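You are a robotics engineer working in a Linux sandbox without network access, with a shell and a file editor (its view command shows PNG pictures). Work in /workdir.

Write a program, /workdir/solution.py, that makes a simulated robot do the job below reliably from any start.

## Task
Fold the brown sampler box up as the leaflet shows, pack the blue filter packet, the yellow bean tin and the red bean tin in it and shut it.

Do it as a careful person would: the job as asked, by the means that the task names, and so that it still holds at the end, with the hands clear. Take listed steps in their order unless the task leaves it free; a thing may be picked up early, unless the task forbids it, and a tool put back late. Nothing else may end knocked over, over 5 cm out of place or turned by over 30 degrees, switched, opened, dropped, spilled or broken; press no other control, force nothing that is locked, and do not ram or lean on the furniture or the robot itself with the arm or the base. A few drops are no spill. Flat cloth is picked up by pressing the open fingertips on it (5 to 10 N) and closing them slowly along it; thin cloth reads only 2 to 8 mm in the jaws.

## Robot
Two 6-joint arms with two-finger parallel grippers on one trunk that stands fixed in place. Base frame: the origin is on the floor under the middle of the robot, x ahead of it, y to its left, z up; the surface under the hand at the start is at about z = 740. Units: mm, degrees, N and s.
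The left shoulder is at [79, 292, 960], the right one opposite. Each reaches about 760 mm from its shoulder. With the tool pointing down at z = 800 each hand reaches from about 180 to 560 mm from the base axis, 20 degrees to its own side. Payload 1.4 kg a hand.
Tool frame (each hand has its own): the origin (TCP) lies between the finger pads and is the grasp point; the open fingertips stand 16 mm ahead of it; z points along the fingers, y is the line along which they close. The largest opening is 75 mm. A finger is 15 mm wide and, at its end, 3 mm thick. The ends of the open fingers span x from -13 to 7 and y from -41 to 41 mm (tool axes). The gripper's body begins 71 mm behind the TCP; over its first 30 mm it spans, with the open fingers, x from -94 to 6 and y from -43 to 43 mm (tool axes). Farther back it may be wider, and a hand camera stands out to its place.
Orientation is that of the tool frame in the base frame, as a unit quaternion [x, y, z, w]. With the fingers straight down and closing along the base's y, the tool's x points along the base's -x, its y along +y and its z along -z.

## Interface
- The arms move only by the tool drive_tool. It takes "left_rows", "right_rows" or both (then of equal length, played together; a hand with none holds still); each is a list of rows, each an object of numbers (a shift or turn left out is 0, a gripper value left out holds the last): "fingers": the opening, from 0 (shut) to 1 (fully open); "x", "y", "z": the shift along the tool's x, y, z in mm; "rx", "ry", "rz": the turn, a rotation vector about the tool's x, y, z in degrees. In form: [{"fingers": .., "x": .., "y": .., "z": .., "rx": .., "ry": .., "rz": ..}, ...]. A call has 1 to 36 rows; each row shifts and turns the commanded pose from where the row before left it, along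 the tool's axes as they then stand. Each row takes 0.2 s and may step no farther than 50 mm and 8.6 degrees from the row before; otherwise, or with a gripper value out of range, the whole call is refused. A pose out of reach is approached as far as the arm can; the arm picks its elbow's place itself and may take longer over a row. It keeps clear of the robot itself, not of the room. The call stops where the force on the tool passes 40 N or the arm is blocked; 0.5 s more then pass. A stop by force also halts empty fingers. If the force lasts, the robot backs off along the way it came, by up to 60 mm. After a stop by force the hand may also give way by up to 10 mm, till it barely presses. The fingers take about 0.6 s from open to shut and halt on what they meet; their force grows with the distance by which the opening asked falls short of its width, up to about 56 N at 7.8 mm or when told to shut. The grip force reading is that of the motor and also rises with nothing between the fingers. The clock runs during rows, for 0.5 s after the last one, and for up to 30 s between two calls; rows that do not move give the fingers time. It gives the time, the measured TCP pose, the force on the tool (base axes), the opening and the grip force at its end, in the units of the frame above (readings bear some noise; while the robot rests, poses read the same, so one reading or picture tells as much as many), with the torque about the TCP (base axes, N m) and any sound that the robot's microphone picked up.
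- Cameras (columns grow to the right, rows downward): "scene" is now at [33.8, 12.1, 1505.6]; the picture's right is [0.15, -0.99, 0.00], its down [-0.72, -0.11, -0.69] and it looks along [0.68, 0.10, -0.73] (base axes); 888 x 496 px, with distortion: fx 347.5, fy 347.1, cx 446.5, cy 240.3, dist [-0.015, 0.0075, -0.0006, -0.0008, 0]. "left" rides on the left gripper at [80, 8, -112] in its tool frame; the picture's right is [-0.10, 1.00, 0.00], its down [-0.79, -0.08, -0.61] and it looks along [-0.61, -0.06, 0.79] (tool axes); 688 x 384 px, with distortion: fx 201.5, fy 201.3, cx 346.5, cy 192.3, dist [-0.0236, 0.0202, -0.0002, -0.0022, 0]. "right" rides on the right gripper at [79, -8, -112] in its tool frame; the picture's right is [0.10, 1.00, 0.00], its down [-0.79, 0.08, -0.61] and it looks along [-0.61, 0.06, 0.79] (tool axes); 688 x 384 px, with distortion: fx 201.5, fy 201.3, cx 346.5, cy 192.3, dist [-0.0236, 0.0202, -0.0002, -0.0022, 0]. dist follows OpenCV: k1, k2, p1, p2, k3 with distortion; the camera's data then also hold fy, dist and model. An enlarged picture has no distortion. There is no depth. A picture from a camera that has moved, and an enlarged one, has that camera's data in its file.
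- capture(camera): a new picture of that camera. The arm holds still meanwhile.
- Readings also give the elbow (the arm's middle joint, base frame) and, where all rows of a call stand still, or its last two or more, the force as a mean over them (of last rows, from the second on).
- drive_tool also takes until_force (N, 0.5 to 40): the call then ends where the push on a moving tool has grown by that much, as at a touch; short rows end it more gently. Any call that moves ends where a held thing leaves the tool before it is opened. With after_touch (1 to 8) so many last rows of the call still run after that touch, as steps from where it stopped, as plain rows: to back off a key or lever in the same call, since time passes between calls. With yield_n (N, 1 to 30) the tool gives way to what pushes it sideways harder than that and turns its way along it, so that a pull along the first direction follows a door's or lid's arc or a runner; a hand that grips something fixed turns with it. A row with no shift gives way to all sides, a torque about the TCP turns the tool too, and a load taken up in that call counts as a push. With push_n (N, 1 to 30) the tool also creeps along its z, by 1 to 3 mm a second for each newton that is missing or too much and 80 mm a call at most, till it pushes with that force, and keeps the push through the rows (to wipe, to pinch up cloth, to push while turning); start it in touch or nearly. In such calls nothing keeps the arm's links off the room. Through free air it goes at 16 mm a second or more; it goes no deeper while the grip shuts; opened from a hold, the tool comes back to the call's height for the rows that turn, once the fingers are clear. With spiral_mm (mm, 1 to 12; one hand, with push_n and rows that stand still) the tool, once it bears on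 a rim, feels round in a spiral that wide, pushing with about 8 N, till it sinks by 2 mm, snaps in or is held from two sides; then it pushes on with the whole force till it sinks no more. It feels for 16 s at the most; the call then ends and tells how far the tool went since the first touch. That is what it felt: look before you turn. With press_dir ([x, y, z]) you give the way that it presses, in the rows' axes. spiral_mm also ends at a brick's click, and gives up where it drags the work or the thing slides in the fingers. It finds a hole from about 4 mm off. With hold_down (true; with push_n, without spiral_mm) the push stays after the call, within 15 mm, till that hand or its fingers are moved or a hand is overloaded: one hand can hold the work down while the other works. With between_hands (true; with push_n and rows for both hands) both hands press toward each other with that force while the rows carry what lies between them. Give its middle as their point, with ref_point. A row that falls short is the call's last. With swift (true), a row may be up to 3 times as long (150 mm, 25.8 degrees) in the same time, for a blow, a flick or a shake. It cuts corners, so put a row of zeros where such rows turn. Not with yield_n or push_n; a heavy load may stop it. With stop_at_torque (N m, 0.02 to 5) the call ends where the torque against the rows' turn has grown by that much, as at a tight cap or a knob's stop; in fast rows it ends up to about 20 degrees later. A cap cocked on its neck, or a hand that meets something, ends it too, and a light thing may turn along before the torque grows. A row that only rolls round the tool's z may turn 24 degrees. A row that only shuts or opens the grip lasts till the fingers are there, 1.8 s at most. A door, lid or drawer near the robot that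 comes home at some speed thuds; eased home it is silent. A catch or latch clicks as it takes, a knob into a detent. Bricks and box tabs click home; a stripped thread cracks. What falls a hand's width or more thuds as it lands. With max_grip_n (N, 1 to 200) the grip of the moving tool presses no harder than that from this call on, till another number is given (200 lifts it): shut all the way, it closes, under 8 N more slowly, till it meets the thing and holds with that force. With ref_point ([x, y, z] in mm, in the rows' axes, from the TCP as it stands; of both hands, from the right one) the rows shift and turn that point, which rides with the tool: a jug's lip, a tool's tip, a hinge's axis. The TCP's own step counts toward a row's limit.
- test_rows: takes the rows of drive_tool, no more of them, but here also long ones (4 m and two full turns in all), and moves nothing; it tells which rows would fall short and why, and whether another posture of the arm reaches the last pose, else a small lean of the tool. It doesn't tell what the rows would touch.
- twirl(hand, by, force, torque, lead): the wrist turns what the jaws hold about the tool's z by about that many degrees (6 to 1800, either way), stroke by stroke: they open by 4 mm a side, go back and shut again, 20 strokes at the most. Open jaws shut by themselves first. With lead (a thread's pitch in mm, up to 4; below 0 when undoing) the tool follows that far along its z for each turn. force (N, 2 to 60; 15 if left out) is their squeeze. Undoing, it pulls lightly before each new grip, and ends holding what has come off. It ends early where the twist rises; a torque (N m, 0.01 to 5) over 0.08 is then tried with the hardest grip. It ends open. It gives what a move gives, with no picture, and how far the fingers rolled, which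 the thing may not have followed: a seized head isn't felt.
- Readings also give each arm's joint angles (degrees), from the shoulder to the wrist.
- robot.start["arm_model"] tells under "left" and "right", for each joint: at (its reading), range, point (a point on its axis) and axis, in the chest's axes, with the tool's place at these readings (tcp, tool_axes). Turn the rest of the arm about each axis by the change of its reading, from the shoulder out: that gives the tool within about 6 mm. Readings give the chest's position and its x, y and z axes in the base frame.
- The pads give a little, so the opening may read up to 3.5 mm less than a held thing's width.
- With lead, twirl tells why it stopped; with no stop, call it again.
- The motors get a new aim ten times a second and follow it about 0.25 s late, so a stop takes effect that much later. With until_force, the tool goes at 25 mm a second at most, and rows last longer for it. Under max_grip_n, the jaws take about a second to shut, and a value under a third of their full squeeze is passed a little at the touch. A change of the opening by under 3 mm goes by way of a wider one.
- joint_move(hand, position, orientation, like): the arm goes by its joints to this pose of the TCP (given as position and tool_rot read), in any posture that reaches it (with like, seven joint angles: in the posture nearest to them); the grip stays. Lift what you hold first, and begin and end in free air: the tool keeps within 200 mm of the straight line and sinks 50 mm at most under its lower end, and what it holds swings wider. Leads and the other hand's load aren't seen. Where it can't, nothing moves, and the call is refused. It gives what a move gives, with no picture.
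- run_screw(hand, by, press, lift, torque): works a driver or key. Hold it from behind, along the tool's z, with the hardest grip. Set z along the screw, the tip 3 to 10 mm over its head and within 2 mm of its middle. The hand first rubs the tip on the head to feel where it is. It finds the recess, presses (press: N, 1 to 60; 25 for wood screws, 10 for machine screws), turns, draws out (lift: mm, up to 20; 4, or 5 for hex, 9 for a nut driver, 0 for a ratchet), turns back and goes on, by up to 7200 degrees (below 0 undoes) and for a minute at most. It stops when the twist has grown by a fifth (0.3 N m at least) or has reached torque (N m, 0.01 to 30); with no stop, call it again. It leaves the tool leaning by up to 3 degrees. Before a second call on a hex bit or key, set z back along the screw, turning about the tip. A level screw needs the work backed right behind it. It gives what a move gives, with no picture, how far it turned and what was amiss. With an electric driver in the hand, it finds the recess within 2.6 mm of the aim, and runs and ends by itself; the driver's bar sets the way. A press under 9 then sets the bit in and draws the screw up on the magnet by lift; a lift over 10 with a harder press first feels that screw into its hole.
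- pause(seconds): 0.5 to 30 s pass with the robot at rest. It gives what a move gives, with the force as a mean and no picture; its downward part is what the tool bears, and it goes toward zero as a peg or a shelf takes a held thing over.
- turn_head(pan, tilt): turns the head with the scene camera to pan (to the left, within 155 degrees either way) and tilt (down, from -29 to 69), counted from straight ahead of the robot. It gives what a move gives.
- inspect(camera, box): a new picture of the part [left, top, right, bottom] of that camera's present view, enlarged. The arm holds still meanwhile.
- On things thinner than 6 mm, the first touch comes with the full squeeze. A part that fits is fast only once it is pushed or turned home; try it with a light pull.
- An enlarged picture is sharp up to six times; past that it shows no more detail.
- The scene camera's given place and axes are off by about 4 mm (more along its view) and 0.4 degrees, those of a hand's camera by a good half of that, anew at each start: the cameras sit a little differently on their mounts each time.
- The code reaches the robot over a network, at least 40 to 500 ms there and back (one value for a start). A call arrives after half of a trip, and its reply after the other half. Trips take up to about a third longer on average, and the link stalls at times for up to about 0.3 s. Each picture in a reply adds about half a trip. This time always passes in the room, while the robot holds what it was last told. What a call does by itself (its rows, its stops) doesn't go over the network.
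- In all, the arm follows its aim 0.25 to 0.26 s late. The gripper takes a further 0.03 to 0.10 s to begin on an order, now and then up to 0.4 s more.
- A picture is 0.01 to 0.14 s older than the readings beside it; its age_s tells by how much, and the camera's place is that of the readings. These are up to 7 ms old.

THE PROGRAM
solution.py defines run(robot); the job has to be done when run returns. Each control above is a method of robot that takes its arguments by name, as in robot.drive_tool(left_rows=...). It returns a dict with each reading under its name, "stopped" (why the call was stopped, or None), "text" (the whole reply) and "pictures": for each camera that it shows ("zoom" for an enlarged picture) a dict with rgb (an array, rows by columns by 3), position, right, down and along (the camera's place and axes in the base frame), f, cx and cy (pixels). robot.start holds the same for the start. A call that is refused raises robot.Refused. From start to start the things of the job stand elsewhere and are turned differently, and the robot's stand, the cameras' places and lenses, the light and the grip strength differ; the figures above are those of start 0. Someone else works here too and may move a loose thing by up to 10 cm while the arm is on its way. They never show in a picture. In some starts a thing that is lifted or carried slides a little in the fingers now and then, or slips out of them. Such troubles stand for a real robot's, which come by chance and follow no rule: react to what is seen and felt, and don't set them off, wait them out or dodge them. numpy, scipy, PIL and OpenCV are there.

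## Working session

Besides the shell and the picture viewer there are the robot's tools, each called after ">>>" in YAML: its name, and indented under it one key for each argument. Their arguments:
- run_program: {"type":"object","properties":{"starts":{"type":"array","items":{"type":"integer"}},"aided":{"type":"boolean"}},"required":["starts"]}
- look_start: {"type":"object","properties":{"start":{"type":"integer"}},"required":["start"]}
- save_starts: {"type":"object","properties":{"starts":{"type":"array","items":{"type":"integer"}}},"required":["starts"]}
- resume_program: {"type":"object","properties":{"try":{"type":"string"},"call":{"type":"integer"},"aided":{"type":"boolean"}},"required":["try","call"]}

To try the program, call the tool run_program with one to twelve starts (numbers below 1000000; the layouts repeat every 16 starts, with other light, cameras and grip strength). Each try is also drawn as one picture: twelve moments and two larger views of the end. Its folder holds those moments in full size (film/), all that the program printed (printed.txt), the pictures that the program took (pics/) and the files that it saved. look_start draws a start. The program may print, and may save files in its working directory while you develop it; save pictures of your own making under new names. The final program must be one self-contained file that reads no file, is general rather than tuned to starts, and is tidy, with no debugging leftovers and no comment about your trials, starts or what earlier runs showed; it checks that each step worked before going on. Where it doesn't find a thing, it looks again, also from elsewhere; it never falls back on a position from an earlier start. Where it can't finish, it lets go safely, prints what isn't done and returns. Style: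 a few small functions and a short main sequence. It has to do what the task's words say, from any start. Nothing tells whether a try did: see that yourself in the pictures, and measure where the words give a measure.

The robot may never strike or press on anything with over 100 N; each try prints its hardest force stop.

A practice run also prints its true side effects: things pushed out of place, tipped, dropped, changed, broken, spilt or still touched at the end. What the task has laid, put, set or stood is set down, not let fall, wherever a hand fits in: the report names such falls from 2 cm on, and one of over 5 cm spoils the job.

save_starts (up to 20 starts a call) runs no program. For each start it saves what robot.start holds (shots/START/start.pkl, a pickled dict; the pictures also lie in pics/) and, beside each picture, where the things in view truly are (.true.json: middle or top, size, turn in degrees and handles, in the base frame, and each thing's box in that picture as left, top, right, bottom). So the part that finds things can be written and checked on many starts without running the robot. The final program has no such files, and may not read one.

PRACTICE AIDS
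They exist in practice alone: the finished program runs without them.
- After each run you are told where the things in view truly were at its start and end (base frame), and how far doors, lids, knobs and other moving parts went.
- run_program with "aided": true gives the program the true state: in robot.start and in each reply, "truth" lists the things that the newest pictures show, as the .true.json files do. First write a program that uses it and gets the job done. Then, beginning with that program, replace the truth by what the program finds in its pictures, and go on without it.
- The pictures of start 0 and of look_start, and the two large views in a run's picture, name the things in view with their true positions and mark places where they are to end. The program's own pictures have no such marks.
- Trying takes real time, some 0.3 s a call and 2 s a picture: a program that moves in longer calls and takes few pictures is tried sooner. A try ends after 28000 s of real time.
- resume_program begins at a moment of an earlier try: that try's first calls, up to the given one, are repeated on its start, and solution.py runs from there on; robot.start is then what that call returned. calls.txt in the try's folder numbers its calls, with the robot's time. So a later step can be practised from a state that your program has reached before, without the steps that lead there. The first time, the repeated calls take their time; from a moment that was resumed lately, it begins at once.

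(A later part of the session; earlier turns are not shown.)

```bash
cd /workdir; cat src/c_steps.py
```

```text
# ---------------------------------------------------------------- holding and carrying the box

DOWN = (0, 0, -1)
Flap = namedtuple("Flap", "x y heading length")  # a place on a crease, the way and the length of the panel beyond it
FLAPS = {"near wall": Flap(-86.5, -55, 180, 53), "far wall": Flap(86.5, -60, 0, 53),
         "near wing": Flap(-82, -265, 180, 44.7), "far wing": Flap(82, -268, 0, 44.7),
         "lid flap": Flap(-20, -316.5, -90, 44.1), "inner wall": Flap(-45, 148, 90, 56.2)}


def crease(box, flap):
    """A frame on a crease: x along the flat panel, away from the crease, and z up."""
    return box @ pose_of(rz(flap.heading), [flap.x, flap.y, 0])


def along(distance, angle):
    """The point (x, z) of a panel at this distance from its crease when it is bent up by the angle."""
    return np.array([distance * cos(angle), distance * sin(angle) + CARD / 2])


def astride(frame, facing, point, roll=0, offset=0, depth=0, lean=0):
    """A tool pose that closes across a crease, its camera to the side `facing` and rolled about the crease.

    The middle of the fingertips lies `offset` inside of the point (x, z) and `depth` beyond it.
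    """
    out, z = np.array([cos(roll), 0, sin(roll)]), np.array([sin(roll), 0, -cos(roll)])
    return frame @ tool([point[0], 0, point[1]] - offset * out + depth * z, z, [0, facing, 0], lean)


def hover(bot, scene, hand, pose, height):
    """Go to above a pose, and make sure that the box has not been moved meanwhile."""
    bot.let_go(hand)
    bot.travel(hand, pose, height)
    if scene.locate() > 12:
        raise Trouble("the box has moved")


def press_on(bot, scene, hand, pose, press, corner=TIP):
    """Keep the box still by pressing the shut fingertips on it; gives how much higher than thought they met it."""
    behind = shifted(raised(pose, 6), -85 * pose[:3, 2])
    bot.let_go(hand)
    bot.travel(hand, shifted(behind, [-20, 50 * SIDE[hand], 0]), pose[2, 3] - TABLE + 80)
    bot.go(**{hand: [0, behind, raised(pose, 6)]}, grip=FULL_GRIP)
    offset = bot.land(hand, pose)
    bot.go(**{hand: aim(raised(pose, offset), (0, 0, -press), corner)})
    bot.arms[hand].holding = "press"
    return offset


def hold(bot, scene, hand, spot, tilt):
    """Press on a spot of the flat card, leaning away from the other hand."""
    side, corner = SIDE[hand], (7, 0, 16)
    if bot.arms[hand].holding != spot:
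        press_on(bot, scene, hand, scene.box @ tool(spot, [0, -side * sin(tilt), -cos(tilt)], [0, side, 0], at=corner),
                 20, corner)
        bot.arms[hand].holding = spot


def hold_front(bot, scene):
    """Keep the box still by clamping its finished front wall in the left hand."""
    def pose():
        return astride(crease(scene.box, Flap(35, 91.5, 90, 53)), 1, (-3.5, 20), lean=-15)

    if bot.arms["left"].holding == "clamp":
        return
    hover(bot, scene, "left", pose(), 90)
    bot.go(left=[aim(raised(pose(), 50), width=35), pose(), 0], grip=FULL_GRIP)
    if not 5 < bot.width("left") < 13:
        raise Trouble("the front wall is not in the fingers")
    bot.go(left=aim(pose(), (0, 0, -19)))
    bot.arms["left"].holding = "clamp"


def slide(bot, scene, hand, place):
    """Take the box, which is clamped in the hand, to another place on the table."""
    grip, (far, angle) = inv(scene.box) @ bot.goal(hand), apart(scene.box, place)
    bot.go(**{hand: [box @ grip for box in between(scene.box, place, int(max(far / 15, angle / 3)) + 1)]}, step=40)
    scene.box = place


def stands_at(scene, place):
    far, angle = apart(scene.box, place)
    return far < 20 and angle < 6


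# ---------------------------------------------------------------- walls, wings and flap

def best_facing(arm, poses):
    """The side for the camera that leaves most room for the poses which `poses(facing)` gives."""
    return max((1, -1), key=lambda facing: min(arm.room(arm.within_reach(pose)) for pose in poses(facing)))


def stance(arm, frame):
    """The side for the camera and the least lean with which the arm can pinch at a crease, and the room it has."""
    def poses(facing, lean=0):
        return [astride(frame, facing, (u, 0), roll, lean=lean) for u, roll in ((25, 0), (10, 35))]

    facing = best_facing(arm, poses)
    rooms = {lean: min(map(arm.room, poses(facing, lean))) for lean in (0, -8, -16, -24)}
    lean = next((lean for lean in rooms if rooms[lean] > 0), 0)
    return facing, lean, rooms[lean]


def pinch(bot, scene, name, flap, tilt):
    """Start a flat panel on its way up: nip its edge against a finger pressed on the card, and roll the hand."""
    def at(point, roll, offset):
        return astride(crease(scene.box, flap), facing, point, roll, offset, lean=lean)

    hand, press, angle = "left" if name == "inner wall" else "right", (0, 0, -20), scene.bend(name)
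    edge, most = along(flap.length, angle), 30 if angle < 3 else 35
    facing, lean, _ = stance(bot.arms[hand], crease(scene.box, flap))
    start = partial(at, (edge[0] + 7, 0), -2.2 + tilt * (angle < 3), 37.5)
    bot.park(OTHER[hand])
    hover(bot, scene, hand, start(), 70)
    scene.expect({name: scene.angles[name] + 8})
    bot.go(**{hand: [aim(raised(start(), edge[1] + 25), width=75), raised(start(), 7)]}, grip=FULL_GRIP)
    bot.go(**{hand: aim(raised(start(), bot.land(hand, start())), press)})
    bot.go(**{hand: flap.length - 8}, grip=12)
    finger = np.array([0, -facing * (bot.width(hand) / 2 + 2), 16])
    pivot = apply(inv(crease(scene.box, flap)) @ bot.pose(hand), finger)[[0, 2]]
    inside, rise, way = edge[0] - bot.width(hand) - 2, max(0, edge[1] - 2.5), []
    for roll in np.linspace(0, most, int(np.ceil(most / 8)) + 1)[1:]:
        pad = np.array([inside - rise * sin(roll), CARD / 2 + rise * cos(roll)])
        ahead = pad @ [cos(roll), sin(roll)]
        gap = np.sqrt(max(0, ahead ** 2 - pad @ pad + flap.length ** 2)) - ahead
        way.append(aim(at(pivot, roll, -gap / 2 - 1), press, finger))
    bot.go(**{hand: way}, grip=12, turn=8.4)
    away = [aim(at(pivot, most, -gap / 2), (0, 0, -6), finger, bot.width(hand) + 5),
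            aim(at(pivot + [-4, 8], most, -39), width=75), at(pivot + [-4, 14], 15, -39), at(pivot + [0, 70], 0, -25)]
    bot.go(**{hand: away}, grip=FULL_GRIP)
    scene.look()
    if "far" in name:  # it looks much the same from 20 to 45 degrees
        scene.angles[name] = min(scene.angles[name], 20 if angle < 3 else max(29, angle))


def loosen(bot, scene, name, flap, angle=23):
    """Pinch a panel till it stands at this angle; one that is hardly higher at the outset has slipped from a clamp."""
    tilts, aims = cycle((0, 0, -1, 1, -2, 0, -1, 2)), iter([angle + 10])
    repeat(bot, scene, f"lifting the {name}", lambda: scene.bend(name) > next(aims, angle),
           lambda: pinch(bot, scene, name, flap, next(tilts)), 16)


def clamp(bot, scene, name, flap, facing):
    """Take a loosened panel by its edge and turn it upright."""
    hand, angle = "right", scene.bend(name)

    def gap(a):
        return (depth * sin(90 - tilt - a) + CARD) / cos(90 - tilt - a)

    def pose(a, deep):
        return astride(crease(scene.box, flap), facing, along(flap.length, a), -tilt, gap(a) / 2, deep)

    for tilt in np.minimum(np.clip(70 - angle, -20, 15), (15, 10, 5)):
        depth = min(24, (along(flap.length, angle)[1] - 4) / cos(tilt))
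        if bot.arms[hand].room(pose(angle, depth)) > 0:
            break
    bot.park("left")
    hover(bot, scene, hand, pose(angle, depth), 80)
    scene.expect({name: angle + 10})
    bot.go(right=[aim(pose(angle, -8), width=abs(gap(angle)) + 24), pose(angle, depth)], grip=FULL_GRIP)
    bot.go(right=0, grip=25)
    upright = astride(crease(scene.box, flap), facing, along(flap.length, 90) + [0, 3], depth=depth)
    bot.go(right=[raised(pose(a, depth), 2) for a in np.linspace(angle, 90 - tilt, 4)[1:]] + [upright], step=8)
    bot.go(right=0, grip=FULL_GRIP)
    if bot.width(hand) < 1.2:
        raise Trouble(f"the {name} is not in the fingers")
    slip = bot.pose(hand)[2, 3] - upright[2, 3] - 1
    if slip > 0:
        bot.go(right=raised(upright, 1.3 * slip))


def bring_home(bot, scene):
    """Take the blank by a side wall to where both hands can work on it; the wall nudges it as it springs back."""
    arm, name = bot.arms["right"], "near wall" if scene.box[0, 3] > 350 else "far wall"
    place = shifted(scene.home, [18 * np.sign(FLAPS[name].x), 0, 0])

    def room(flap, facing):
        _, lean, pinching = stance(arm, crease(scene.box, flap))
        return min(min(pinching, 12) + lean / 2, arm.room(astride(crease(scene.box, flap), facing, (35, 10), -15)),
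                   arm.room(astride(crease(place, flap), facing, (0, 30))))

    flap, facing = max(((FLAPS[name]._replace(y=y), facing) for y in (-55, -25, 25, 55) for facing in (1, -1)),
                       key=lambda choice: min(room(*choice), 12))
    loosen(bot, scene, name, flap)
    clamp(bot, scene, name, flap, facing)
    slide(bot, scene, "right", place)
    bot.go(right=[raised(bot.goal("right"), -3), 45, 45, raised(bot.goal("right"), 60)])
    scene.box = scene.home
    scene.expect({name: 47})
    scene.look()


def overbend(bot, scene, flap, facing, spot, most, press, dwell):
    """Bend the clamped panel far past upright and keep it there for a while, so that it springs back to upright."""
    frame, opening = crease(scene.box, flap), 28
    reach, finger = flap.length - 15, (0, -facing * opening / 2, 16)

    def push(angle, inward=0, down=0):
        face = along(reach, angle) + CARD / 2 * np.array([sin(angle), -cos(angle)])
        return aim(astride(frame, facing, face, 0, opening / 2), frame[:3, :3] @ [-inward, 0, -down], finger)

    hold(bot, scene, "left", spot, 35)
    bot.go(right=aim(astride(frame, facing, along(reach, 90)), width=opening), grip=FULL_GRIP)
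    bot.go(right=[push(110, 5, 1), push(130, 4.5, 3), push(148, 4, 5), push(most, press / 3.5, press)], step=8)
    if dwell:
        bot.call("pause", seconds=dwell)
    bot.go(right=[push(angle) for angle in np.linspace(most, 100, 4)[1:]]
           + [astride(frame, facing, along(reach + rise, 90)) for rise in (0, 60)], step=20)
    bot.let_go("left")
    scene.look()


def fold_wall(bot, scene, name, spot, most, press):
    """Fold a side wall up; its ears splay as they meet the card below."""
    loosen(bot, scene, name, FLAPS[name])
    clamp(bot, scene, name, FLAPS[name], 1)
    slide(bot, scene, "right", shifted(scene.home, [-8 * (name == "near wall"), 0, 0]))
    bot.go(right=raised(bot.goal("right"), -3))
    scene.expect({name: 90, name.replace("wall", "front ear"): -20, name.replace("wall", "back ear"): -20})
    scene.locate()
    overbend(bot, scene, FLAPS[name], 1, spot, most, press, press)


def fold_flap(bot, scene, name, facing, spot, most, dwell):
    """Fold a wing or the flap of the lid up; a second fold is milder, since it adds to the first."""
    most -= 10 * (scene.bend(name) > 75)
    loosen(bot, scene, name, FLAPS[name])
    clamp(bot, scene, name, FLAPS[name], facing)
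    bot.go(right=raised(bot.goal("right"), -3))
    scene.locate()
    scene.expect({name: most - 80})
    overbend(bot, scene, FLAPS[name], facing, spot, most, 6, dwell)


# ---------------------------------------------------------------- ears and front wall

# The hand, the signs of the ear's corner, whether its camera is toward the ear's tip, the least and the most
# that it turns with the ear, and its lean.
Ear = namedtuple("Ear", "hand sx sy facing least most lean")
EARS = {"far front ear": Ear("left", 1, 1, 1, -10, 120, -12), "near front ear": Ear("left", -1, 1, -1, 28, 105, 0),
        "near back ear": Ear("right", -1, -1, -1, 10, 105, -15), "far back ear": Ear("right", 1, -1, 1, -10, 120, 0)}


def at_ear(scene, ear, angle, width=None, z=25, force=0, radius=50):
    """A waypoint with the fingers astride an ear that is bent inward by the angle."""
    def way(angle):
        return np.array([-ear.sx * sin(angle), ear.sy * cos(angle), 0])

    pose = tool([ear.sx * 86.5, ear.sy * 88.2, z] + radius * way(angle), DOWN,
                ear.facing * way(np.clip(angle - 5, ear.least, ear.most)), ear.lean)
    return aim(scene.box @ pose, scene.box[:3, :3] @ way(angle + 90) * force, width=width)


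def turn_ear(bot, scene, name):
    """Swing an ear far inward between the open fingers. Drawing a front ear down rights its side wall."""
    ear, start = EARS[name], scene.bend(name)
    hand, wall, splayed = ear.hand, "far wall" if ear.sx > 0 else "near wall", start < ear.least - 50
    at = partial(at_ear, scene, ear._replace(facing=1, least=-10, most=20, lean=0) if splayed else ear)
    if hand == "left":
        hold(bot, scene, "right", (0, -50, 3), 38)
    else:
        hold_front(bot, scene)
    hover(bot, scene, hand, at(start).pose, 95)
    scene.expect({wall: scene.angles[wall], name: 10 if splayed else 88})
    bot.go(**{hand: [at(start, 38, 75), at(start)]}, step=20, grip=FULL_GRIP)
    if splayed:
        bot.go(**{hand: [at(-10), at(15), at(40, 24), at(60), at(35, 38), at(20), at(20, None, 95)]}, step=20)
        return scene.look()
    swing = [at(angle, width, force=1.5)
             for angle, width in ((15, None), (35, None), (55, 20), (75, 12), (95, 12), (115, None)) if angle > start]
    swing += ([at(132, 17, 28, 2, 55), at(147, None, 32, 2.3, 62)] if ear.sx > 0 else
              [at(132, 16, 25, 2.5, 51), at(152, None, 25, 3, 52)])
    bot.go(**{hand: swing}, step=12)
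    bot.call("pause", seconds=12)
    bot.go(**{hand: [at(130, None, 28, 0, 54), at(110, None, 32, 0, 48), at(93, None, 36, 0, 45)]}, step=20)
    if "front" in name:
        bot.go(**{hand: 0}, grip=8)
        bot.go(**{hand: at(93, None, 18, 0, 45)}, step=6)
    bot.go(**{hand: [20, 20, at(93, None, 95)]}, grip=FULL_GRIP)
    scene.look()


FRONT = Flap(0, 91.5, 90, 53)


def jaws(frame, point, tilt, width, finger, force=(0, 0)):
    """A waypoint of the left hand at the front wall, with its outer (1) or inner (-1) fingertip at the point."""
    return aim(astride(frame, 1, point, -tilt, finger * width / 2, lean=-15), frame[:3, :3] @ [force[0], 0, force[1]],
               width=width)


def over_front(scene, offset, tilt):
    """The front wall's crease, corrected for a hand with this tilt by the height at which it felt the table."""
    return raised(crease(scene.box, FRONT), 0.35 * offset - 2.6 * min(1, tilt / 35))


def under_front(frame, radius, angle, width):
    """A waypoint with the back of the upper fingertip against the outer face of the rising front."""
    return aim(astride(frame, 1, along(radius, angle), -50, -width / 2 - 3, lean=-15), width=width)


def on_inner_wall(scene, offset, *stations):
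    """A way for the inner fingertip on the inner wall, while the outer one backs the upright front wall.

    Each station gives the bends of wall top and inner wall, the fingertip's distance from the crease between
    them, the hand's tilt, the outer finger's gap, and the force outward and upward.
< truncated lines 306-413 >
...t wall": 90})
    press_on(bot, scene, "left", astride(crease(scene.box, FRONT), 1, (-6, 56), lean=-15), 22)
    bot.let_go("left")
    scene.look()


def lock_front(bot, scene):
    if not front_stands(scene):
        roll_front(bot, scene)
    if front_stands(scene) and bot.clicks < 2:
        press_front(bot, scene)


def front_stands(scene):
    return scene.angles["front wall"] > 84 and scene.bend("inner wall") > 168


def move_over(bot, scene):
    """Slide the tray to the left, so that the left hand can reach the lid."""
    bot.park("right")
    hold_front(bot, scene)
    bot.go(left=raised(bot.goal("left"), 2))
    slide(bot, scene, "left", scene.second_home)
    bot.go(left=[raised(bot.goal("left"), -2), 35, 35, raised(bot.goal("left"), 75)])
    bot.arms["left"].holding = None
    scene.look()


# ---------------------------------------------------------------- back wall and lid

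SLANT = (0, -sin(50), -cos(50))  # the way of the left fingers at the lid's flap


def lid_frame(back, lid):
    """A frame on the crease between back wall and lid: -y along the lid, z off its inner face."""
    return pose_of(rx(-back), [0, -91.5, CARD / 2]) @ pose_of(rx(-lid), [0, -53.1, 0])


def lift_lid(bot, scene):
    """Lift the lid off the table by its near wing, so that a finger can get behind it."""
    def pose(back, lid):
        return scene.box @ lid_frame(back, lid) @ tool([-82, -110, 20], DOWN, [0, -1, 0], -45)

    back, lid = scene.angles["back wall"], scene.angles["lid"]
    bot.park("right")
    hold(bot, scene, "left", (0, 45, 3), 25)
    hover(bot, scene, "right", pose(back, lid), 100)
    scene.expect({"lid": 0})
    bot.go(right=[aim(raised(pose(back, lid), 45), width=30), pose(back, lid), 0], grip=FULL_GRIP)
    if bot.width("right") < 1.2:
        raise Trouble("the wing is not in the fingers")
    bot.go(right=[pose(*angles) for angles in np.linspace((back, lid), (50, 6), 8)[1:]])
    bot.call("pause", seconds=5)
    bot.go(right=[pose(*angles) for angles in np.linspace((50, 6), (26, 1), 4)[1:]])
    clear = pose(26, 1) @ twist([0, 0, -50, 0, 0, 0])
    bot.go(right=[24, 24, clear, raised(clear, 40)])
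    scene.look()


def behind_lid(scene, back, lid, gap=0, press=0):
    """The shut fingers of the right hand at the lid's outer face, or at its upper edge while it leans back."""
    frame = lid_frame(back, lid)
    if back + lid < 90:
        point = apply(frame, [0, -172, 0]) + [0, -4.4 - gap, -30]
    else:
        point = apply(frame, [0, -142, -4.4 * sin(back + lid) - 1.4 * cos(back + lid) ** 2 - gap])
    return aim(scene.box @ tool(point, [0, sin(16), -cos(16)], [-1, 0, 0]), scene.box[:3, :3] @ frame[:3, 2] * press)


def push_lid(bot, scene, to):
    """Get behind the lid, push the back wall upright and bend the lid over by `to`; gives the angles on the way."""
    start = np.array([scene.angles["back wall"], scene.angles["lid"]])
    hover(bot, scene, "right", behind_lid(scene, *start, 25).pose, 235 * sin(min(start.sum(), 90)) + 25)
    scene.expect({"lid": start[1]})
    middle = np.array([90, max(15, start[1])])
    angles = [*np.linspace(start, middle, 8), *np.linspace(middle, (90, to), int(abs(to - middle[1]) / 7) + 1)[1:]]
    bot.go(right=[behind_lid(scene, *start, 25)._replace(width=0)], grip=FULL_GRIP)
    bot.go(right=[behind_lid(scene, *pair, 0, 1.2) for pair in angles], step=20)
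    if bot.miss("right") > 14:
        raise Trouble("the lid does not follow")
    return angles


def raise_back(bot, scene):
    """Stand the back wall up, with the lid on it, long enough to crease it."""
    hold(bot, scene, "left", (0, 45, 3), 25)
    angles = push_lid(bot, scene, 15)
    bot.call("pause", seconds=15)
    bot.go(right=[behind_lid(scene, *pair) for pair in angles[::-1] if pair[0] > 50]
           + [behind_lid(scene, 45, 3, 20), raised(behind_lid(scene, 45, 3, 20).pose, 70)], step=20)
    scene.look()


def on_flap(scene, offset, lid, flap):
    """The shut fingers of the left hand on the outer face of the lid's flap."""
    frame = lid_frame(90, lid) @ pose_of(rx(-flap), [0, -171.9, 0])
    pose = raised(scene.box @ tool(apply(frame, [0, -27, 0]), SLANT, [-1, 0, 0]), offset)
    return aim(pose, scene.box[:3, :3] @ frame[:3, 2] * 2)


def tuck_lid(bot, scene):
    """Bend the lid over with one hand while the other leads its flap inside the front wall."""
    bot.park("right")
    offset, flap = press_on(bot, scene, "left", scene.box @ tool([0, 82, 57], SLANT, [-1, 0, 0]), 8), scene.bend("lid flap")
    push_lid(bot, scene, 64)
    bot.arms["left"].holding = None
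    bot.go(left=[bot.goal("left"), shifted(bot.goal("left"), [0, 35, 20]),
                 shifted(on_flap(scene, offset, 62, flap).pose, [0, 25, 0])])
    for stations in (((62, flap), (63, flap + 8), (65, 98), (67, 106), (70, 113)), ((72, 115), (74, 115), (76, 115), (79, 115))):
        bot.go(right=[behind_lid(scene, 90, lid + 3, 0, 2) for lid, _ in stations],
               left=[on_flap(scene, offset, *angles) for angles in stations])
    if bot.miss("right") > 13:
        raise Trouble("the flap does not go in")
    bot.go(left=shifted(bot.goal("left"), -90 * bot.goal("left")[:3, 2]), step=15)
    bot.go(right=behind_lid(scene, 90, 87, 0, 3), step=6)
    if bot.miss("right") > 13:
        raise Trouble("the lid does not go in")
    press_lid(bot, scene, 93, 5)


def press_lid(bot, scene, angle, press):
    """Press the tucked lid level with the walls, and give its creases time to set."""
    scene.expect({"lid": 90})
    bot.go(right=behind_lid(scene, 90, angle, 0, press), step=6)
    bot.call("pause", seconds=15)
    bot.go(right=[behind_lid(scene, 90, 90, gap) for gap in (0, 15, 40, 80)], step=8)
    bot.call("pause", seconds=3)
    scene.look()


def shut_lid(bot, scene):
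    if lid_bend(scene) < 168:
        return tuck_lid(bot, scene)
    hover(bot, scene, "right", behind_lid(scene, 90, 80, 25).pose, 130)
    bot.go(right=behind_lid(scene, 90, 80, 25)._replace(width=0), grip=FULL_GRIP)
    press_lid(bot, scene, 91, 10)


def lid_bend(scene):
    return scene.angles["back wall"] + scene.angles["lid"]


def lid_shut(scene):
    return scene.angles["back wall"] > 82 and lid_bend(scene) > 177


# ---------------------------------------------------------------- the goods

# Where each is to lie in the box, and the way in which the fingers close on it there.
PLACES = {"blue filter packet": (-33, 30, 90), "yellow bean tin": (43, 28, 90), "red bean tin": (0, -40, 0)}


def grip_on(lean, tilt=0, offset=0):
    """The tool's pose on a good, in a frame under the good whose x is the way in which the fingers close."""
    height = 5 + max(0, -lean - 45) + abs(tilt) / 4
    return tool([0, offset, height], [sin(tilt), 0, -cos(tilt)], [0, 1, 0], lean)


PLAIN_GRIP = grip_on(-22)  # the wedge-shaped fingers stand evenly about their tips


def all_grips(name):
    """Ways to take a good that lies very near or very far, the plainest first."""
    choices = product((-22, -32, -40, -46, -50, -5, 10, 25), (0, -4, 4, -8, 8), (0, 4 if "tin" in name else 18))
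    return [grip_on(*choice) for choice in sorted(choices, key=lambda c: abs(c[0] + 22) + 3 * abs(c[1]) + c[2])]


def room_at(bot, scene, name, pose):
    """The room that the left arm has in this pose, and that its fingers and camera have among the other goods."""
    parts = apply(pose, [[0, 42, 16], [0, -42, 16], CAMERA])
    gaps = [(norm(parts - [*other[:2], TABLE + 10], axis=1) - [40, 40, 65]).min()
            for key, other in scene.goods.items() if key != name]
    return min(bot.arms["left"].room(pose), *gaps)


def best_grasp(bot, scene, name, grips):
    """The good's frame and the first of the grips that there is room for, or None."""
    x, y, yaw = scene.goods[name]
    places = [on_table(x, y, yaw + turn) for turn in range(0, 360, 15 if "tin" in name else 180)]
    for grip in grips:
        place = max(places, key=lambda place: room_at(bot, scene, name, place @ grip))
        if room_at(bot, scene, name, place @ grip) > 3:
            return place, grip
    return None


def draw_nearer(bot, scene, name):
    """Hook the shut fingers behind the near end of a good that lies badly for a grasp, and pull it round."""
    arm, (x, y, yaw) = bot.arms["left"], scene.goods[name]
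    heading = np.degrees(np.arctan2(y - arm.base[1], x - arm.base[0]))
    yaw = heading + (50 if "tin" in name else (yaw - heading + 90) % 180 - 90)
    end = 0 if "tin" in name else 18 * np.sign(yaw - heading)
    points = apply(on_table(x, y, yaw), [[across, end, 7] for across in (52, 20, -15)])

    def poses(facing):
        return [arm.within_reach(tool(point, DOWN, rz(heading) @ [0, facing, 0], -22)) for point in points]

    way = poses(best_facing(arm, poses))
    bot.travel("left", way[0], 70)
    bot.go(left=[aim(raised(way[0], 30), width=0), *way, raised(way[-1], 60)], step=12, grip=FULL_GRIP)
    bot.park("left")
    scene.find_goods()


def pick(bot, scene, name, grips):
    """Lift a good with the left hand, watching it on the way down; gives the grip that it took."""
    bot.let_go("left")
    for _ in range(4):
        place, grip = best_grasp(bot, scene, name, grips) or (None, None)
        if place is None:
            raise Trouble(f"the {name} is out of reach")
        bot.travel("left", place @ grip, 75)
        for height in (70, 30):
            bot.go(left=aim(raised(place @ grip, height), width=75), step=15, grip=FULL_GRIP)
            scene.look_at_good(name)
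            x, y, yaw = scene.goods[name]
            if norm(place[:2, 3] - [x, y]) > 15:
                break
            place = on_table(x, y, yaw_of(place) + ("tin" not in name) * ((yaw - yaw_of(place) + 90) % 180 - 90))
        else:
            pose = raised(place @ grip, CARD * scene.in_box(place[:, 3]))
            bot.go(left=[raised(pose, 25), pose], step=7)
            bot.go(left=0, grip=20)
            bot.go(left=raised(pose, 30), step=15)
            check_held(bot, name)
            return grip
    raise Trouble(f"the {name} does not stay put")


def check_held(bot, name):
    if not 44 < bot.width("left") < 60:
        raise Trouble(f"the {name} is not in the fingers")


def put(bot, scene, name, place, grip):
    """Carry the held good to the place, no higher than needed, set it down and let go."""
    pose, start = place @ grip, bot.goal("left")
    height = 68 if scene.in_box(pose[:, 3]) or scene.in_box(start[:, 3]) else 30
    bot.go(left=[raised(start, max(0, pose[2, 3] + height - start[2, 3])), raised(pose, height)], step=25)
    check_held(bot, name)
    bot.go(left=[raised(pose, 12), raised(pose, 1)], step=10)
    opening = bot.width("left") + 11
    bot.go(left=[opening, opening, raised(pose, 80)], step=20, grip=FULL_GRIP)
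    scene.goods[name] = np.r_[place[:2, 3], yaw_of(place)]
    scene.look_at_good(name)


def is_aside(bot, scene, name):
    return scene.goods[name][1] > scene.row - 20 and best_grasp(bot, scene, name, [PLAIN_GRIP]) is not None


def set_aside(bot, scene, name):
    """Move a good out of the way of the folding, to a free place on the left that is in easy reach."""
    if best_grasp(bot, scene, name, all_grips(name)) is None:
        return draw_nearer(bot, scene, name)
    grip = pick(bot, scene, name, all_grips(name))
    others = np.array([good[:2] for key, good in scene.goods.items() if key != name])
    now = yaw_of(bot.goal("left") @ inv(grip))
    places = [on_table(x, scene.row, now + turn) for x in range(int(max(scene.near + 48, 320)), 600, 10)
              if norm(others - [x, scene.row], axis=1).min() > 88 for turn in sorted(range(-150, 151, 15), key=abs)]
    place = max(places, key=lambda place: min(8, room_at(bot, scene, name, place @ grip),
                                              room_at(bot, scene, name, place @ PLAIN_GRIP)))
    put(bot, scene, name, place, grip)


def is_packed(scene, name):
    x, y, _ = apply(inv(scene.box), [*scene.goods[name][:2], TABLE])
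    return np.hypot(x - PLACES[name][0], y - PLACES[name][1]) < 12


def pack(bot, scene, name):
    bot.park("right")
    if best_grasp(bot, scene, name, [PLAIN_GRIP]) is None:
        return set_aside(bot, scene, name)
    pick(bot, scene, name, [PLAIN_GRIP])
    x, y, closing = PLACES[name]
    if not scene.in_box(scene.goods[name]):
        bot.go(left=scene.box @ pose_of(rz(closing), [x, 180, 30]) @ PLAIN_GRIP, step=25)
    put(bot, scene, name, scene.box @ pose_of(rz(closing), [x, y, CARD]), PLAIN_GRIP)


# ---------------------------------------------------------------- the job

def repeat(bot, scene, what, done, action, tries=4):
    """Do an action until the pictures show that it has worked."""
    for _ in range(tries):
        if done():
            return
        try:
            action()
        except Trouble:
            bot.back_off()
            scene.look_again()
    if not done():
        raise GiveUp(what)


def job(bot, scene):
    def step(what, done, action, *arguments, tries=4):
        repeat(bot, scene, what, done, lambda: action(bot, scene, *arguments), tries)

    def bend(name, least, action, *arguments):
        aims = iter(least - 1.5 * np.arange(7))
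        step(f"folding the {name}", lambda: scene.bend(name) > next(aims), action, name, *arguments, tries=6)

    for name in sorted(GOODS, key=lambda name: norm(scene.goods[name][:2] - bot.arms["left"].base[:2])):
        step(f"setting the {name} aside", lambda: is_aside(bot, scene, name), set_aside, name, tries=6)
    step("placing the blank", lambda: stands_at(scene, scene.home), bring_home)
    bend("near wall", 87, fold_wall, (45, 55, 3), 157, 17)
    bend("far wall", 87, fold_wall, (-40, 55, 3), 154, 16)
    loosen(bot, scene, "inner wall", FLAPS["inner wall"], 19)
    bend("far front ear", 82, turn_ear)
    bend("near front ear", 82, turn_ear)
    step("locking the front wall", lambda: front_stands(scene), lock_front)
    bend("near back ear", 85, turn_ear)
    bend("far back ear", 85, turn_ear)
    step("moving the tray", lambda: stands_at(scene, scene.second_home), move_over)
    bend("near wing", 87, fold_flap, 1, (45, -162, 3), 172, 1.5)
    bend("far wing", 87, fold_flap, -1, (-50, -162, 3), 170, 1.5)
    bend("lid flap", 73, fold_flap, -1, (0, -165, 3), 161, 0)
    step("lifting the lid", lambda: lid_bend(scene) > 10, lift_lid)
    step("raising the back wall", lambda: lid_bend(scene) > 32, raise_back, tries=3)
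    for name in GOODS:
        step(f"packing the {name}", lambda: is_packed(scene, name), pack, name, tries=6)
    bot.park("left")
    scene.find_goods()
    for name in GOODS:
        step(f"packing the {name}", lambda: scene.in_box(scene.goods[name]), pack, name)
    step("shutting the lid", lambda: lid_shut(scene), shut_lid)


def run(robot):
    bot = Bot(robot)
    try:
        scene = Scene(bot)
        job(bot, scene)
    except (GiveUp, Trouble) as failure:
        print("Not done:", failure)
        bot.back_off()
    else:
        bot.park("right")
        bot.park("left")
```

```bash
cd /workdir; python3 summ.py 056 2>&1 | sed -e 's/^\(start[0-9]*\).*\^flap/\1 .../' | cut -c1-330; sed -n 300,420p src/c_steps.py
```

```text
start61 ...33 flap=77 lift:B16/L-3/f77 rais:B40/L0/f77 pack-b pack-y pack-r shut:B44/L44/f77!(flap does not go in) shut:B89/L93/f77
start62 ...30 flap=81 lift:B17/L-3/f81 rais:B40/L-1/f81 pack-b pack-y pack-r shut:B88/L92/f81
start63 ...27 flap=78 lift:B14/L-2/f78 rais:B40/L-1/f78 pack-b pack-y pack-r shut:B89/L93/f78
start64 ...33 flap=79 lift:B15/L-1/f79 rais:B40/L0/f79 pack-b pack-y pack-r shut:B90/L93/f79
start65 ...31 flap=82 lift:B9/L8/f82 rais:B41/L-2/f82 pack-b pack-y pack-r!(red bean tin is not in fin) pack-r shut:B91/L91/f82
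start66 ...30 flap=78 lift:B15/L-3/f78 rais:B40/L0/f78 pack-b pack-y pack-r shut:B45/L44/f78!(flap does not go in) shut:B43/L31/f78!((right hand): force on too) shut:B55/L37/f78!((right hand): force on too) shut:B57/L35/f78!((right hand): force on too) GIVEUP
start67 ...27 flap=81 lift:B16/L-3/f81 rais:B41/L-2/f81 pack-b!(blue filter packet is out) pack-b pack-y pack-r shut:B90/L90/f81
start68 ...34 flap=79 lift:B11/L4/f79 rais:B40/L0/f79 pack-b pack-y pack-r!(red bean tin is not in fin) pack-r shut:B89/L89/f79
start69 ...32 flap=79 lift:B15/L-2/f79 rais:B39/L0/f79 pack-b pack-y pack-r shut:B89/L90/f79
start70 ...31 flap=80 lift:B13/L-2/f80 rais:B40/L-2/f80 pack-b pack-y pack-r shut:B89/L94/f80
start75 ...32 flap=77 lift:B13/L-2/f77 rais:B41/L-1/f77 pack-b pack-y pack-r shut:B90/L93/f77
start91 ...27 flap=80 lift:B7/L9/f80 rais:B40/L0/f80 pack-b pack-y pack-r shut:B89/L93/f80

def on_inner_wall(scene, offset, *stations):
    """A way for the inner fingertip on the inner wall, while the outer one backs the upright front wall.

    Each station gives the bends of wall top and inner wall, the fingertip's distance from the crease between
    them, the hand's tilt, the outer finger's gap, and the force outward and upward.
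    """
    def toward(angle):
        return np.array([-sin(angle), cos(angle)])

    way = []
    for top, inner, distance, tilt, gap, *force in np.vstack([np.linspace(a, b, 4)[1:]
                                                              for a, b in zip(stations, stations[1:])]):
        point = [gap, 54.4] + 7 * toward(top) + distance * toward(top + inner) + CARD / 2 * toward(top + inner - 90)
        width = max(19, (gap + CARD / 2 - point[0]) / cos(tilt))
        way.append(jaws(over_front(scene, offset, tilt), point, tilt, 3.4 * round(width / 3.4), -1, force))
    return way


def raise_front(bot, scene, offset):
    """Get under the loosened inner wall and raise the front wall with it."""
    under, angle = partial(under_front, raised(crease(scene.box, FRONT), offset)), scene.bend("inner wall")
    radius = 53.5 + 53.4 * cos(angle) - (53.4 * sin(angle) - 8) / 1.5
    bot.go(left=[under(120, 3.3, 0), under(radius + 2, 4, 0), under(radius + 1, 12, 0), under(radius, 22, 0),
                 under(radius, 34, 0)], step=8)
    if bot.miss("left") > 10:
        raise Trouble("the fingers did not get under the inner wall")
    bot.go(left=[under(radius, 48, 0), *(under(radius, a, 20.4) for a in (62, 76, 88)),
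                 under(radius - 1, 72, 20.4), under(radius - 4, 58, 20.4)], step=12)


def start_top(bot, scene, offset):
    """Push the front wall upright by the root of the inner wall, and start the wall top over."""
    bot.go(left=[under_front(over_front(scene, offset, 50), 69, angle, 20.4) for angle in (52, 66, 80, 94)], step=12)
    bot.go(left=on_inner_wall(scene, offset, (8, 20, 8, 48, 0.5, -2.2, -2), (30, 26, 8, 48, 0.5, -8, -7.5),
                              (55, 28, 8, 48, 1, -5, -12)), step=4)


def bend_top(bot, scene, offset):
    """Bend the wall top over the ears, then walk the inner fingertip down the inner wall."""
    level = (90, 32, 8, 48, 1, 0, -12)
    bot.go(left=on_inner_wall(scene, offset, (55, 28, 8, 48, 1, -5, -12), level), step=4)
    if bot.miss("left") > 4.5:  # the fingertip sticks on the crease
        return catch_inner_wall(bot, scene, offset, 60, 20)
    bot.go(left=on_inner_wall(scene, offset, level, (92, 30, 18, 26, 2, -4, -5), (92, 40, 30, 12, 2, -3, -2.5),
                              (92, 46, 43, 0, 2, 0, -1.3)), step=5)


def raise_front_again(bot, scene, offset):
    """Push a front wall that has sprung back upright again, by its outer face."""
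    frame, start = over_front(scene, offset, 40), min(scene.angles["front wall"], 60) - 14
    way = [jaws(frame, along(52, angle), 40, 26, 1, (-2 * (angle > start), 0)) for angle in np.linspace(start, 86, 5)]
    bot.go(left=[raised(way[0].pose, 20), *way, jaws(frame, (3, 55), 40, 26, 1, (-2, 0))], step=8)
    if bot.miss("left") > 10:
        raise Trouble("the front wall does not rise")


def catch_inner_wall(bot, scene, offset, top, inner):
    """Set the inner fingertip on the inner wall afresh, and walk it down; the two creases stand at these angles."""
    first = (top, inner, 11, 44, 1.5, -1, 0)
    bot.go(left=on_inner_wall(scene, offset, first, first, (78, max(inner + 10, 45), 25, 20, 2, -3, -3),
                              (85, max(inner + 5, 55), 43, 0, 2, 0, -1.3)), step=5)


def latch_front(bot, scene, offset):
    """Squeeze the inner wall against the ears, and stroke it down in a light grip till its tabs click home."""
    def astride_wall(z, width, gap=0, push=0):
        way = jaws(over_front(scene, offset, 0), (1.4 + gap, z), 0, max(width or 0, 9.8), 1, (0, -push))
        return way._replace(width=width)

    bot.go(left=[astride_wall(z, width, 1.1) for z, width in ((19, 35), (17, 31), (15, 27), (15, 23))]
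           + [astride_wall(z, width, 0.6) for z, width in ((16, 19), (17, 15), (17, 11))])
    if bot.miss("left") > 14:
        raise Trouble("the inner wall does not go down")
    for _ in range(3):
        bot.go(left=[astride_wall(17, 0), 0, 0], grip=FULL_GRIP)
        if bot.width("left") < 5:
            raise Trouble("the front wall is not in the fingers")
        for z, width, push, grip in ((14, 7.5, 6, 6), (11, None, 16, 12), (24, 13, 0, 12)):
            if bot.clicks < 2:
                bot.go(left=astride_wall(z, width, 0, push), grip=grip)
        if bot.clicks > 1:
            break
    bot.go(left=[28, 28, astride_wall(22, None), 45, jaws(crease(scene.box, FRONT), (22, 95), 0, 45, 1)],
           step=15, grip=FULL_GRIP)


def roll_front(bot, scene):
    """Fold the front wall up and roll it over, starting from whatever state it is in."""
    def beyond():
        return jaws(crease(scene.box, FRONT), (124, 0), 50, 6, 1).pose

    hold(bot, scene, "right", (0, -50, 3), 38)
    hover(bot, scene, "left", beyond(), 100)
    scene.expect({"front wall": scene.angles["front wall"]})
    bot.go(left=[aim(raised(beyond(), 40), width=0), raised(beyond(), 5)], grip=FULL_GRIP)
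    offset, bot.clicks = bot.land("left", beyond()), 0
    if scene.angles["front wall"] < 20:
        raise_front(bot, scene, offset)
    else:
        bot.go(left=raised(beyond(), 25))
    (start_top if scene.bend("inner wall") < 60 else raise_front_again)(bot, scene, offset)
    if scene.bend("inner wall") < 90:
        bend_top(bot, scene, offset)
    else:
        catch_inner_wall(bot, scene, offset, 50, min(scene.bend("inner wall") - 50, 70))
    latch_front(bot, scene, offset)
    scene.expect({"front wall": 90})
    scene.look()


def press_front(bot, scene):
    """Press on the top of a front wall that stands but has not clicked."""
    scene.expect({"front wall": 90})
    press_on(bot, scene, "left", astride(crease(scene.box, FRONT), 1, (-6, 56), lean=-15), 22)
    bot.let_go("left")
    scene.look()


def lock_front(bot, scene):
    if not front_stands(scene):
```

```bash
cd /workdir; cat src/z_debug.py; grep -n HOOK runs/056*/log.txt | cut -c1-150
```

```text
import pickle, sys, time
np.set_printoptions(precision=1, suppress=True, linewidth=200)
NAMES={"right side":"near wall","left side":"far wall","right front ear":"near front ear","left front ear":"far front ear","right back ear":"near back ear","left back ear":"far back ear","right lid wing":"near wing","left lid wing":"far wing"}
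HINGES=list(NAMES.values())+["front wall","wall top","inner wall","back wall","lid","lid flap"]
SHORT=dict(zip(HINGES,"nw fw nfe ffe nbe fbe nwi fwi F T I B L flap".split()))
MOCK=False
LOG=open("log.txt","w");T0=time.time();BOT=[None];REC=[]
def log(*a): print(BOT[0].n if BOT[0] else 0,*a,file=LOG,flush=True)
def listed(truth): return {NAMES.get(t["name"][18:],t["name"][18:]):t["now"] for t in truth if "now" in t}
PlainBot=Bot
class Bot(PlainBot):
    def __init__(s,robot): s.n=0;BOT[0]=s;s.scene=None;s.truth=[];super().__init__(robot)
    def call(s,control,**kw):
        try: r=super().call(control,**kw)
        except Trouble as e: log("  REFUSED",str(e)[:150]);raise
        s.n+=1
        odd=[l[:230] for l in r["text"].split("\n") if l.startswith(("heard","stopped","left hand","right hand"))] if control in("drive_tool","joint_move","pause") else []
        if odd: log("  TEXT",odd)
        if control in("capture","inspect") and not MOCK:
            s.truth=r.get("truth") or [];c=s.scene;cam=kw["camera"];pic=r["pictures"]["zoom" if control=="inspect" else cam];f=sys._getframe(1);who=[]
            while f and len(who)<6: who.append(f.f_code.co_name);f=f.f_back
            REC.append(dict(n=s.n,cam=cam,zoom=control=="inspect",who=who,pic={k:v for k,v in pic.items() if k!="rgb"},truth=s.truth,box=c.box,angles=dict(c.angles),touched=list(c.touched),goods=dict(c.goods),lens=c.lens,tones=dict(c.card_tones),
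                arms={h:dict(error=a.error.copy(),mount=a.mount) for h,a in s.arms.items()}));pickle.dump(REC,open("rec.pkl","wb"))
        return r
    def go(s,*a,**kw):
        f=sys._getframe(1);f=f.f_back if f.f_code.co_name in("land","lift","travel") else f
        try: super().go(*a,**kw)
        finally:
            for h in SIDE:
                if h in kw:
                    Bi=inv(s.scene.box) if s.scene.box is not None else np.eye(4);T=s.pose(h);G=s.goal(h);r=s.reading
                    log("   .%s:%d"%(f.f_code.co_name,f.f_lineno-f.f_code.co_firstlineno),h[0],"tip",apply(Bi@T,TIP),"e",Bi[:3,:3]@(apply(T,TIP)-apply(G,TIP)),"%.1f"%apart(T,G)[1],"F",(Bi[:3,:3]@r[h+"_ft_force"]).round().astype(int),"w",r[h+"_grip_width"],"g",r[h+"_grip_force"])
            if not MOCK and s.robot.start.get("truth") and f.f_code.co_name in("start_top","raise_front_again","bend_top","catch_inner_wall","latch_front","tuck_lid") and "left" in kw:
                A=listed(s.call("capture",camera="left")["truth"])
                log("    PEEK"," ".join("%s=%.0f"%(SHORT[k],A[k]) for k in(("back wall","lid","lid flap","near wing","far wing") if "lid" in f.f_code.co_name else("near wall","far wall","front wall","wall top","inner wall")) if k in A))
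PlainScene=Scene
class Scene(PlainScene):
    def __init__(s,bot): bot.scene=s;s.off=np.zeros(3);s.first=True;super().__init__(bot)
    def box_error(s):
        t=[t for t in s.bot.truth if t["name"]=="brown sampler box"]
        return np.r_[s.box[:2,3]-t[0]["centre"][:2],(yaw_of(s.box)-t[0]["yaw"])%360-180]-s.off if t else np.zeros(3)
    def learn_arm(s,hand):
        if s.first: s.first=False;s.off=s.box_error();log("LAYOUT","-","-",s.box[:2,3],"%.0f"%yaw_of(s.box),"off",s.off,"near far row",s.near,s.far,s.row,"home",s.home[0,3])
        super().learn_arm(hand);log("CAL",hand,s.bot.arms[hand].error,"%.2f"%s.card_tones[hand])
    def read_box(s,*a):
        old=s.box;names=list(unknown(s.touched));ok=super().read_box(*a);T=listed(s.bot.truth)
        log("  SEE"," ".join("%s=%.0f"%(SHORT[k],v) for k,v in s.angles.items() if abs(v)>1),"| q %.2f"%Q[0],"true"," ".join("%s %.0f"%(SHORT[k],T[k]) for k in names if k in T),"| %s %.0f moved %s err %s"%(s.box[:2,3],yaw_of(s.box),untwist(inv(old)@s.box)[[0,1,5]],s.box_error()));return ok
    def locate(s):
        d=super().locate();log("  LOC q %.2f moved %.1f err"%(Q[0],d),s.box_error());return d
    def find_good(s,sight,name,place,reach):
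        ok=super().find_good(sight,name,place,reach);t=[t for t in s.bot.truth if t["name"]==name and "centre" in t]
        log("  GOOD",name[:3],ok,reach,s.goods.get(name),"err",*([s.goods[name][:2]-t[0]["centre"][:2]-s.off[:2],"%.0f"%(((s.goods[name][2]-t[0]["yaw"]+90)%180-90)*("blue" in name)),"z %.0f"%t[0]["centre"][2]] if t and ok else []));return ok
Q=[0];plain_track=track
def track(*a): r=plain_track(*a);Q[0]=r[0];return r
def repeat(bot, scene, what, done, action, tries=4):
    for i in range(tries):
        if done(): return
        log("STEP",what,i,"t %.0f real %.0f cpu %.0f"%(bot.reading["t"],time.time()-T0,time.process_time()))
        try: action()
        except Trouble as e:
            log("TROUBLE",str(e)[:150]);bot.back_off();scene.look_again()
    if not done(): log("GIVEUP",what);raise GiveUp(what)

# test hook: in some starts the first latch is left out, so that the front springs back
plain_latch=latch_front;HOOK=[0]
def latch_front(bot,scene,offset):
    HOOK[0]+=1
    if HOOK[0]==1 and int(bot.robot.start["left_position"][0])%3==0:
        log("HOOK no latch");bot.clicks=0
        def aw(z,width,gap=0): return jaws(over_front(scene,offset,0),(1.4+gap,z),0,max(width or 0,9.8),1)._replace(width=width)
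        bot.go(left=[aw(z,w,1.1) for z,w in((19,35),(17,31),(15,27),(15,23))]+[aw(z,w,.6) for z,w in((16,19),(17,15),(17,12))])
        bot.call("pause",seconds=4)
        return bot.go(left=[28,28,aw(22,None),45,jaws(crease(scene.box,FRONT),(22,95),0,45,1)],step=15,grip=FULL_GRIP)
    plain_latch(bot,scene,offset)

plain_stance=stance
def stance(arm,frame):
    r=plain_stance(arm,frame)
    if sys._getframe(1).f_code.co_name=="pinch": log("  STANCE",r[0],r[1],"%.0f"%r[2])
    return r
plain_on_flap=on_flap;plain_tuck=tuck_lid;TUCKS=[0]
def tuck_lid(bot,scene): TUCKS[0]+=1;plain_tuck(bot,scene)
def on_flap(scene,offset,*a):
    bad=TUCKS[0]==1 and int(scene.bot.robot.start["left_position"][1])%3==0
    if bad and a[0]==62: log("HOOK high finger")
    return plain_on_flap(scene,offset+15*bad,*a)
runs/056_start61/log.txt:579:644 HOOK high finger
runs/056_start61/log.txt:582:646 HOOK high finger
runs/056_start62/log.txt:321:358 HOOK no latch
runs/056_start65/log.txt:332:369 HOOK no latch
runs/056_start66/log.txt:294:331 HOOK no latch
runs/056_start66/log.txt:621:683 HOOK high finger
runs/056_start66/log.txt:624:685 HOOK high finger
runs/056_start67/log.txt:307:344 HOOK no latch
runs/056_start68/log.txt:315:350 HOOK no latch
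runs/056_start91/log.txt:563:623 HOOK high finger
runs/056_start91/log.txt:566:625 HOOK high finger
```

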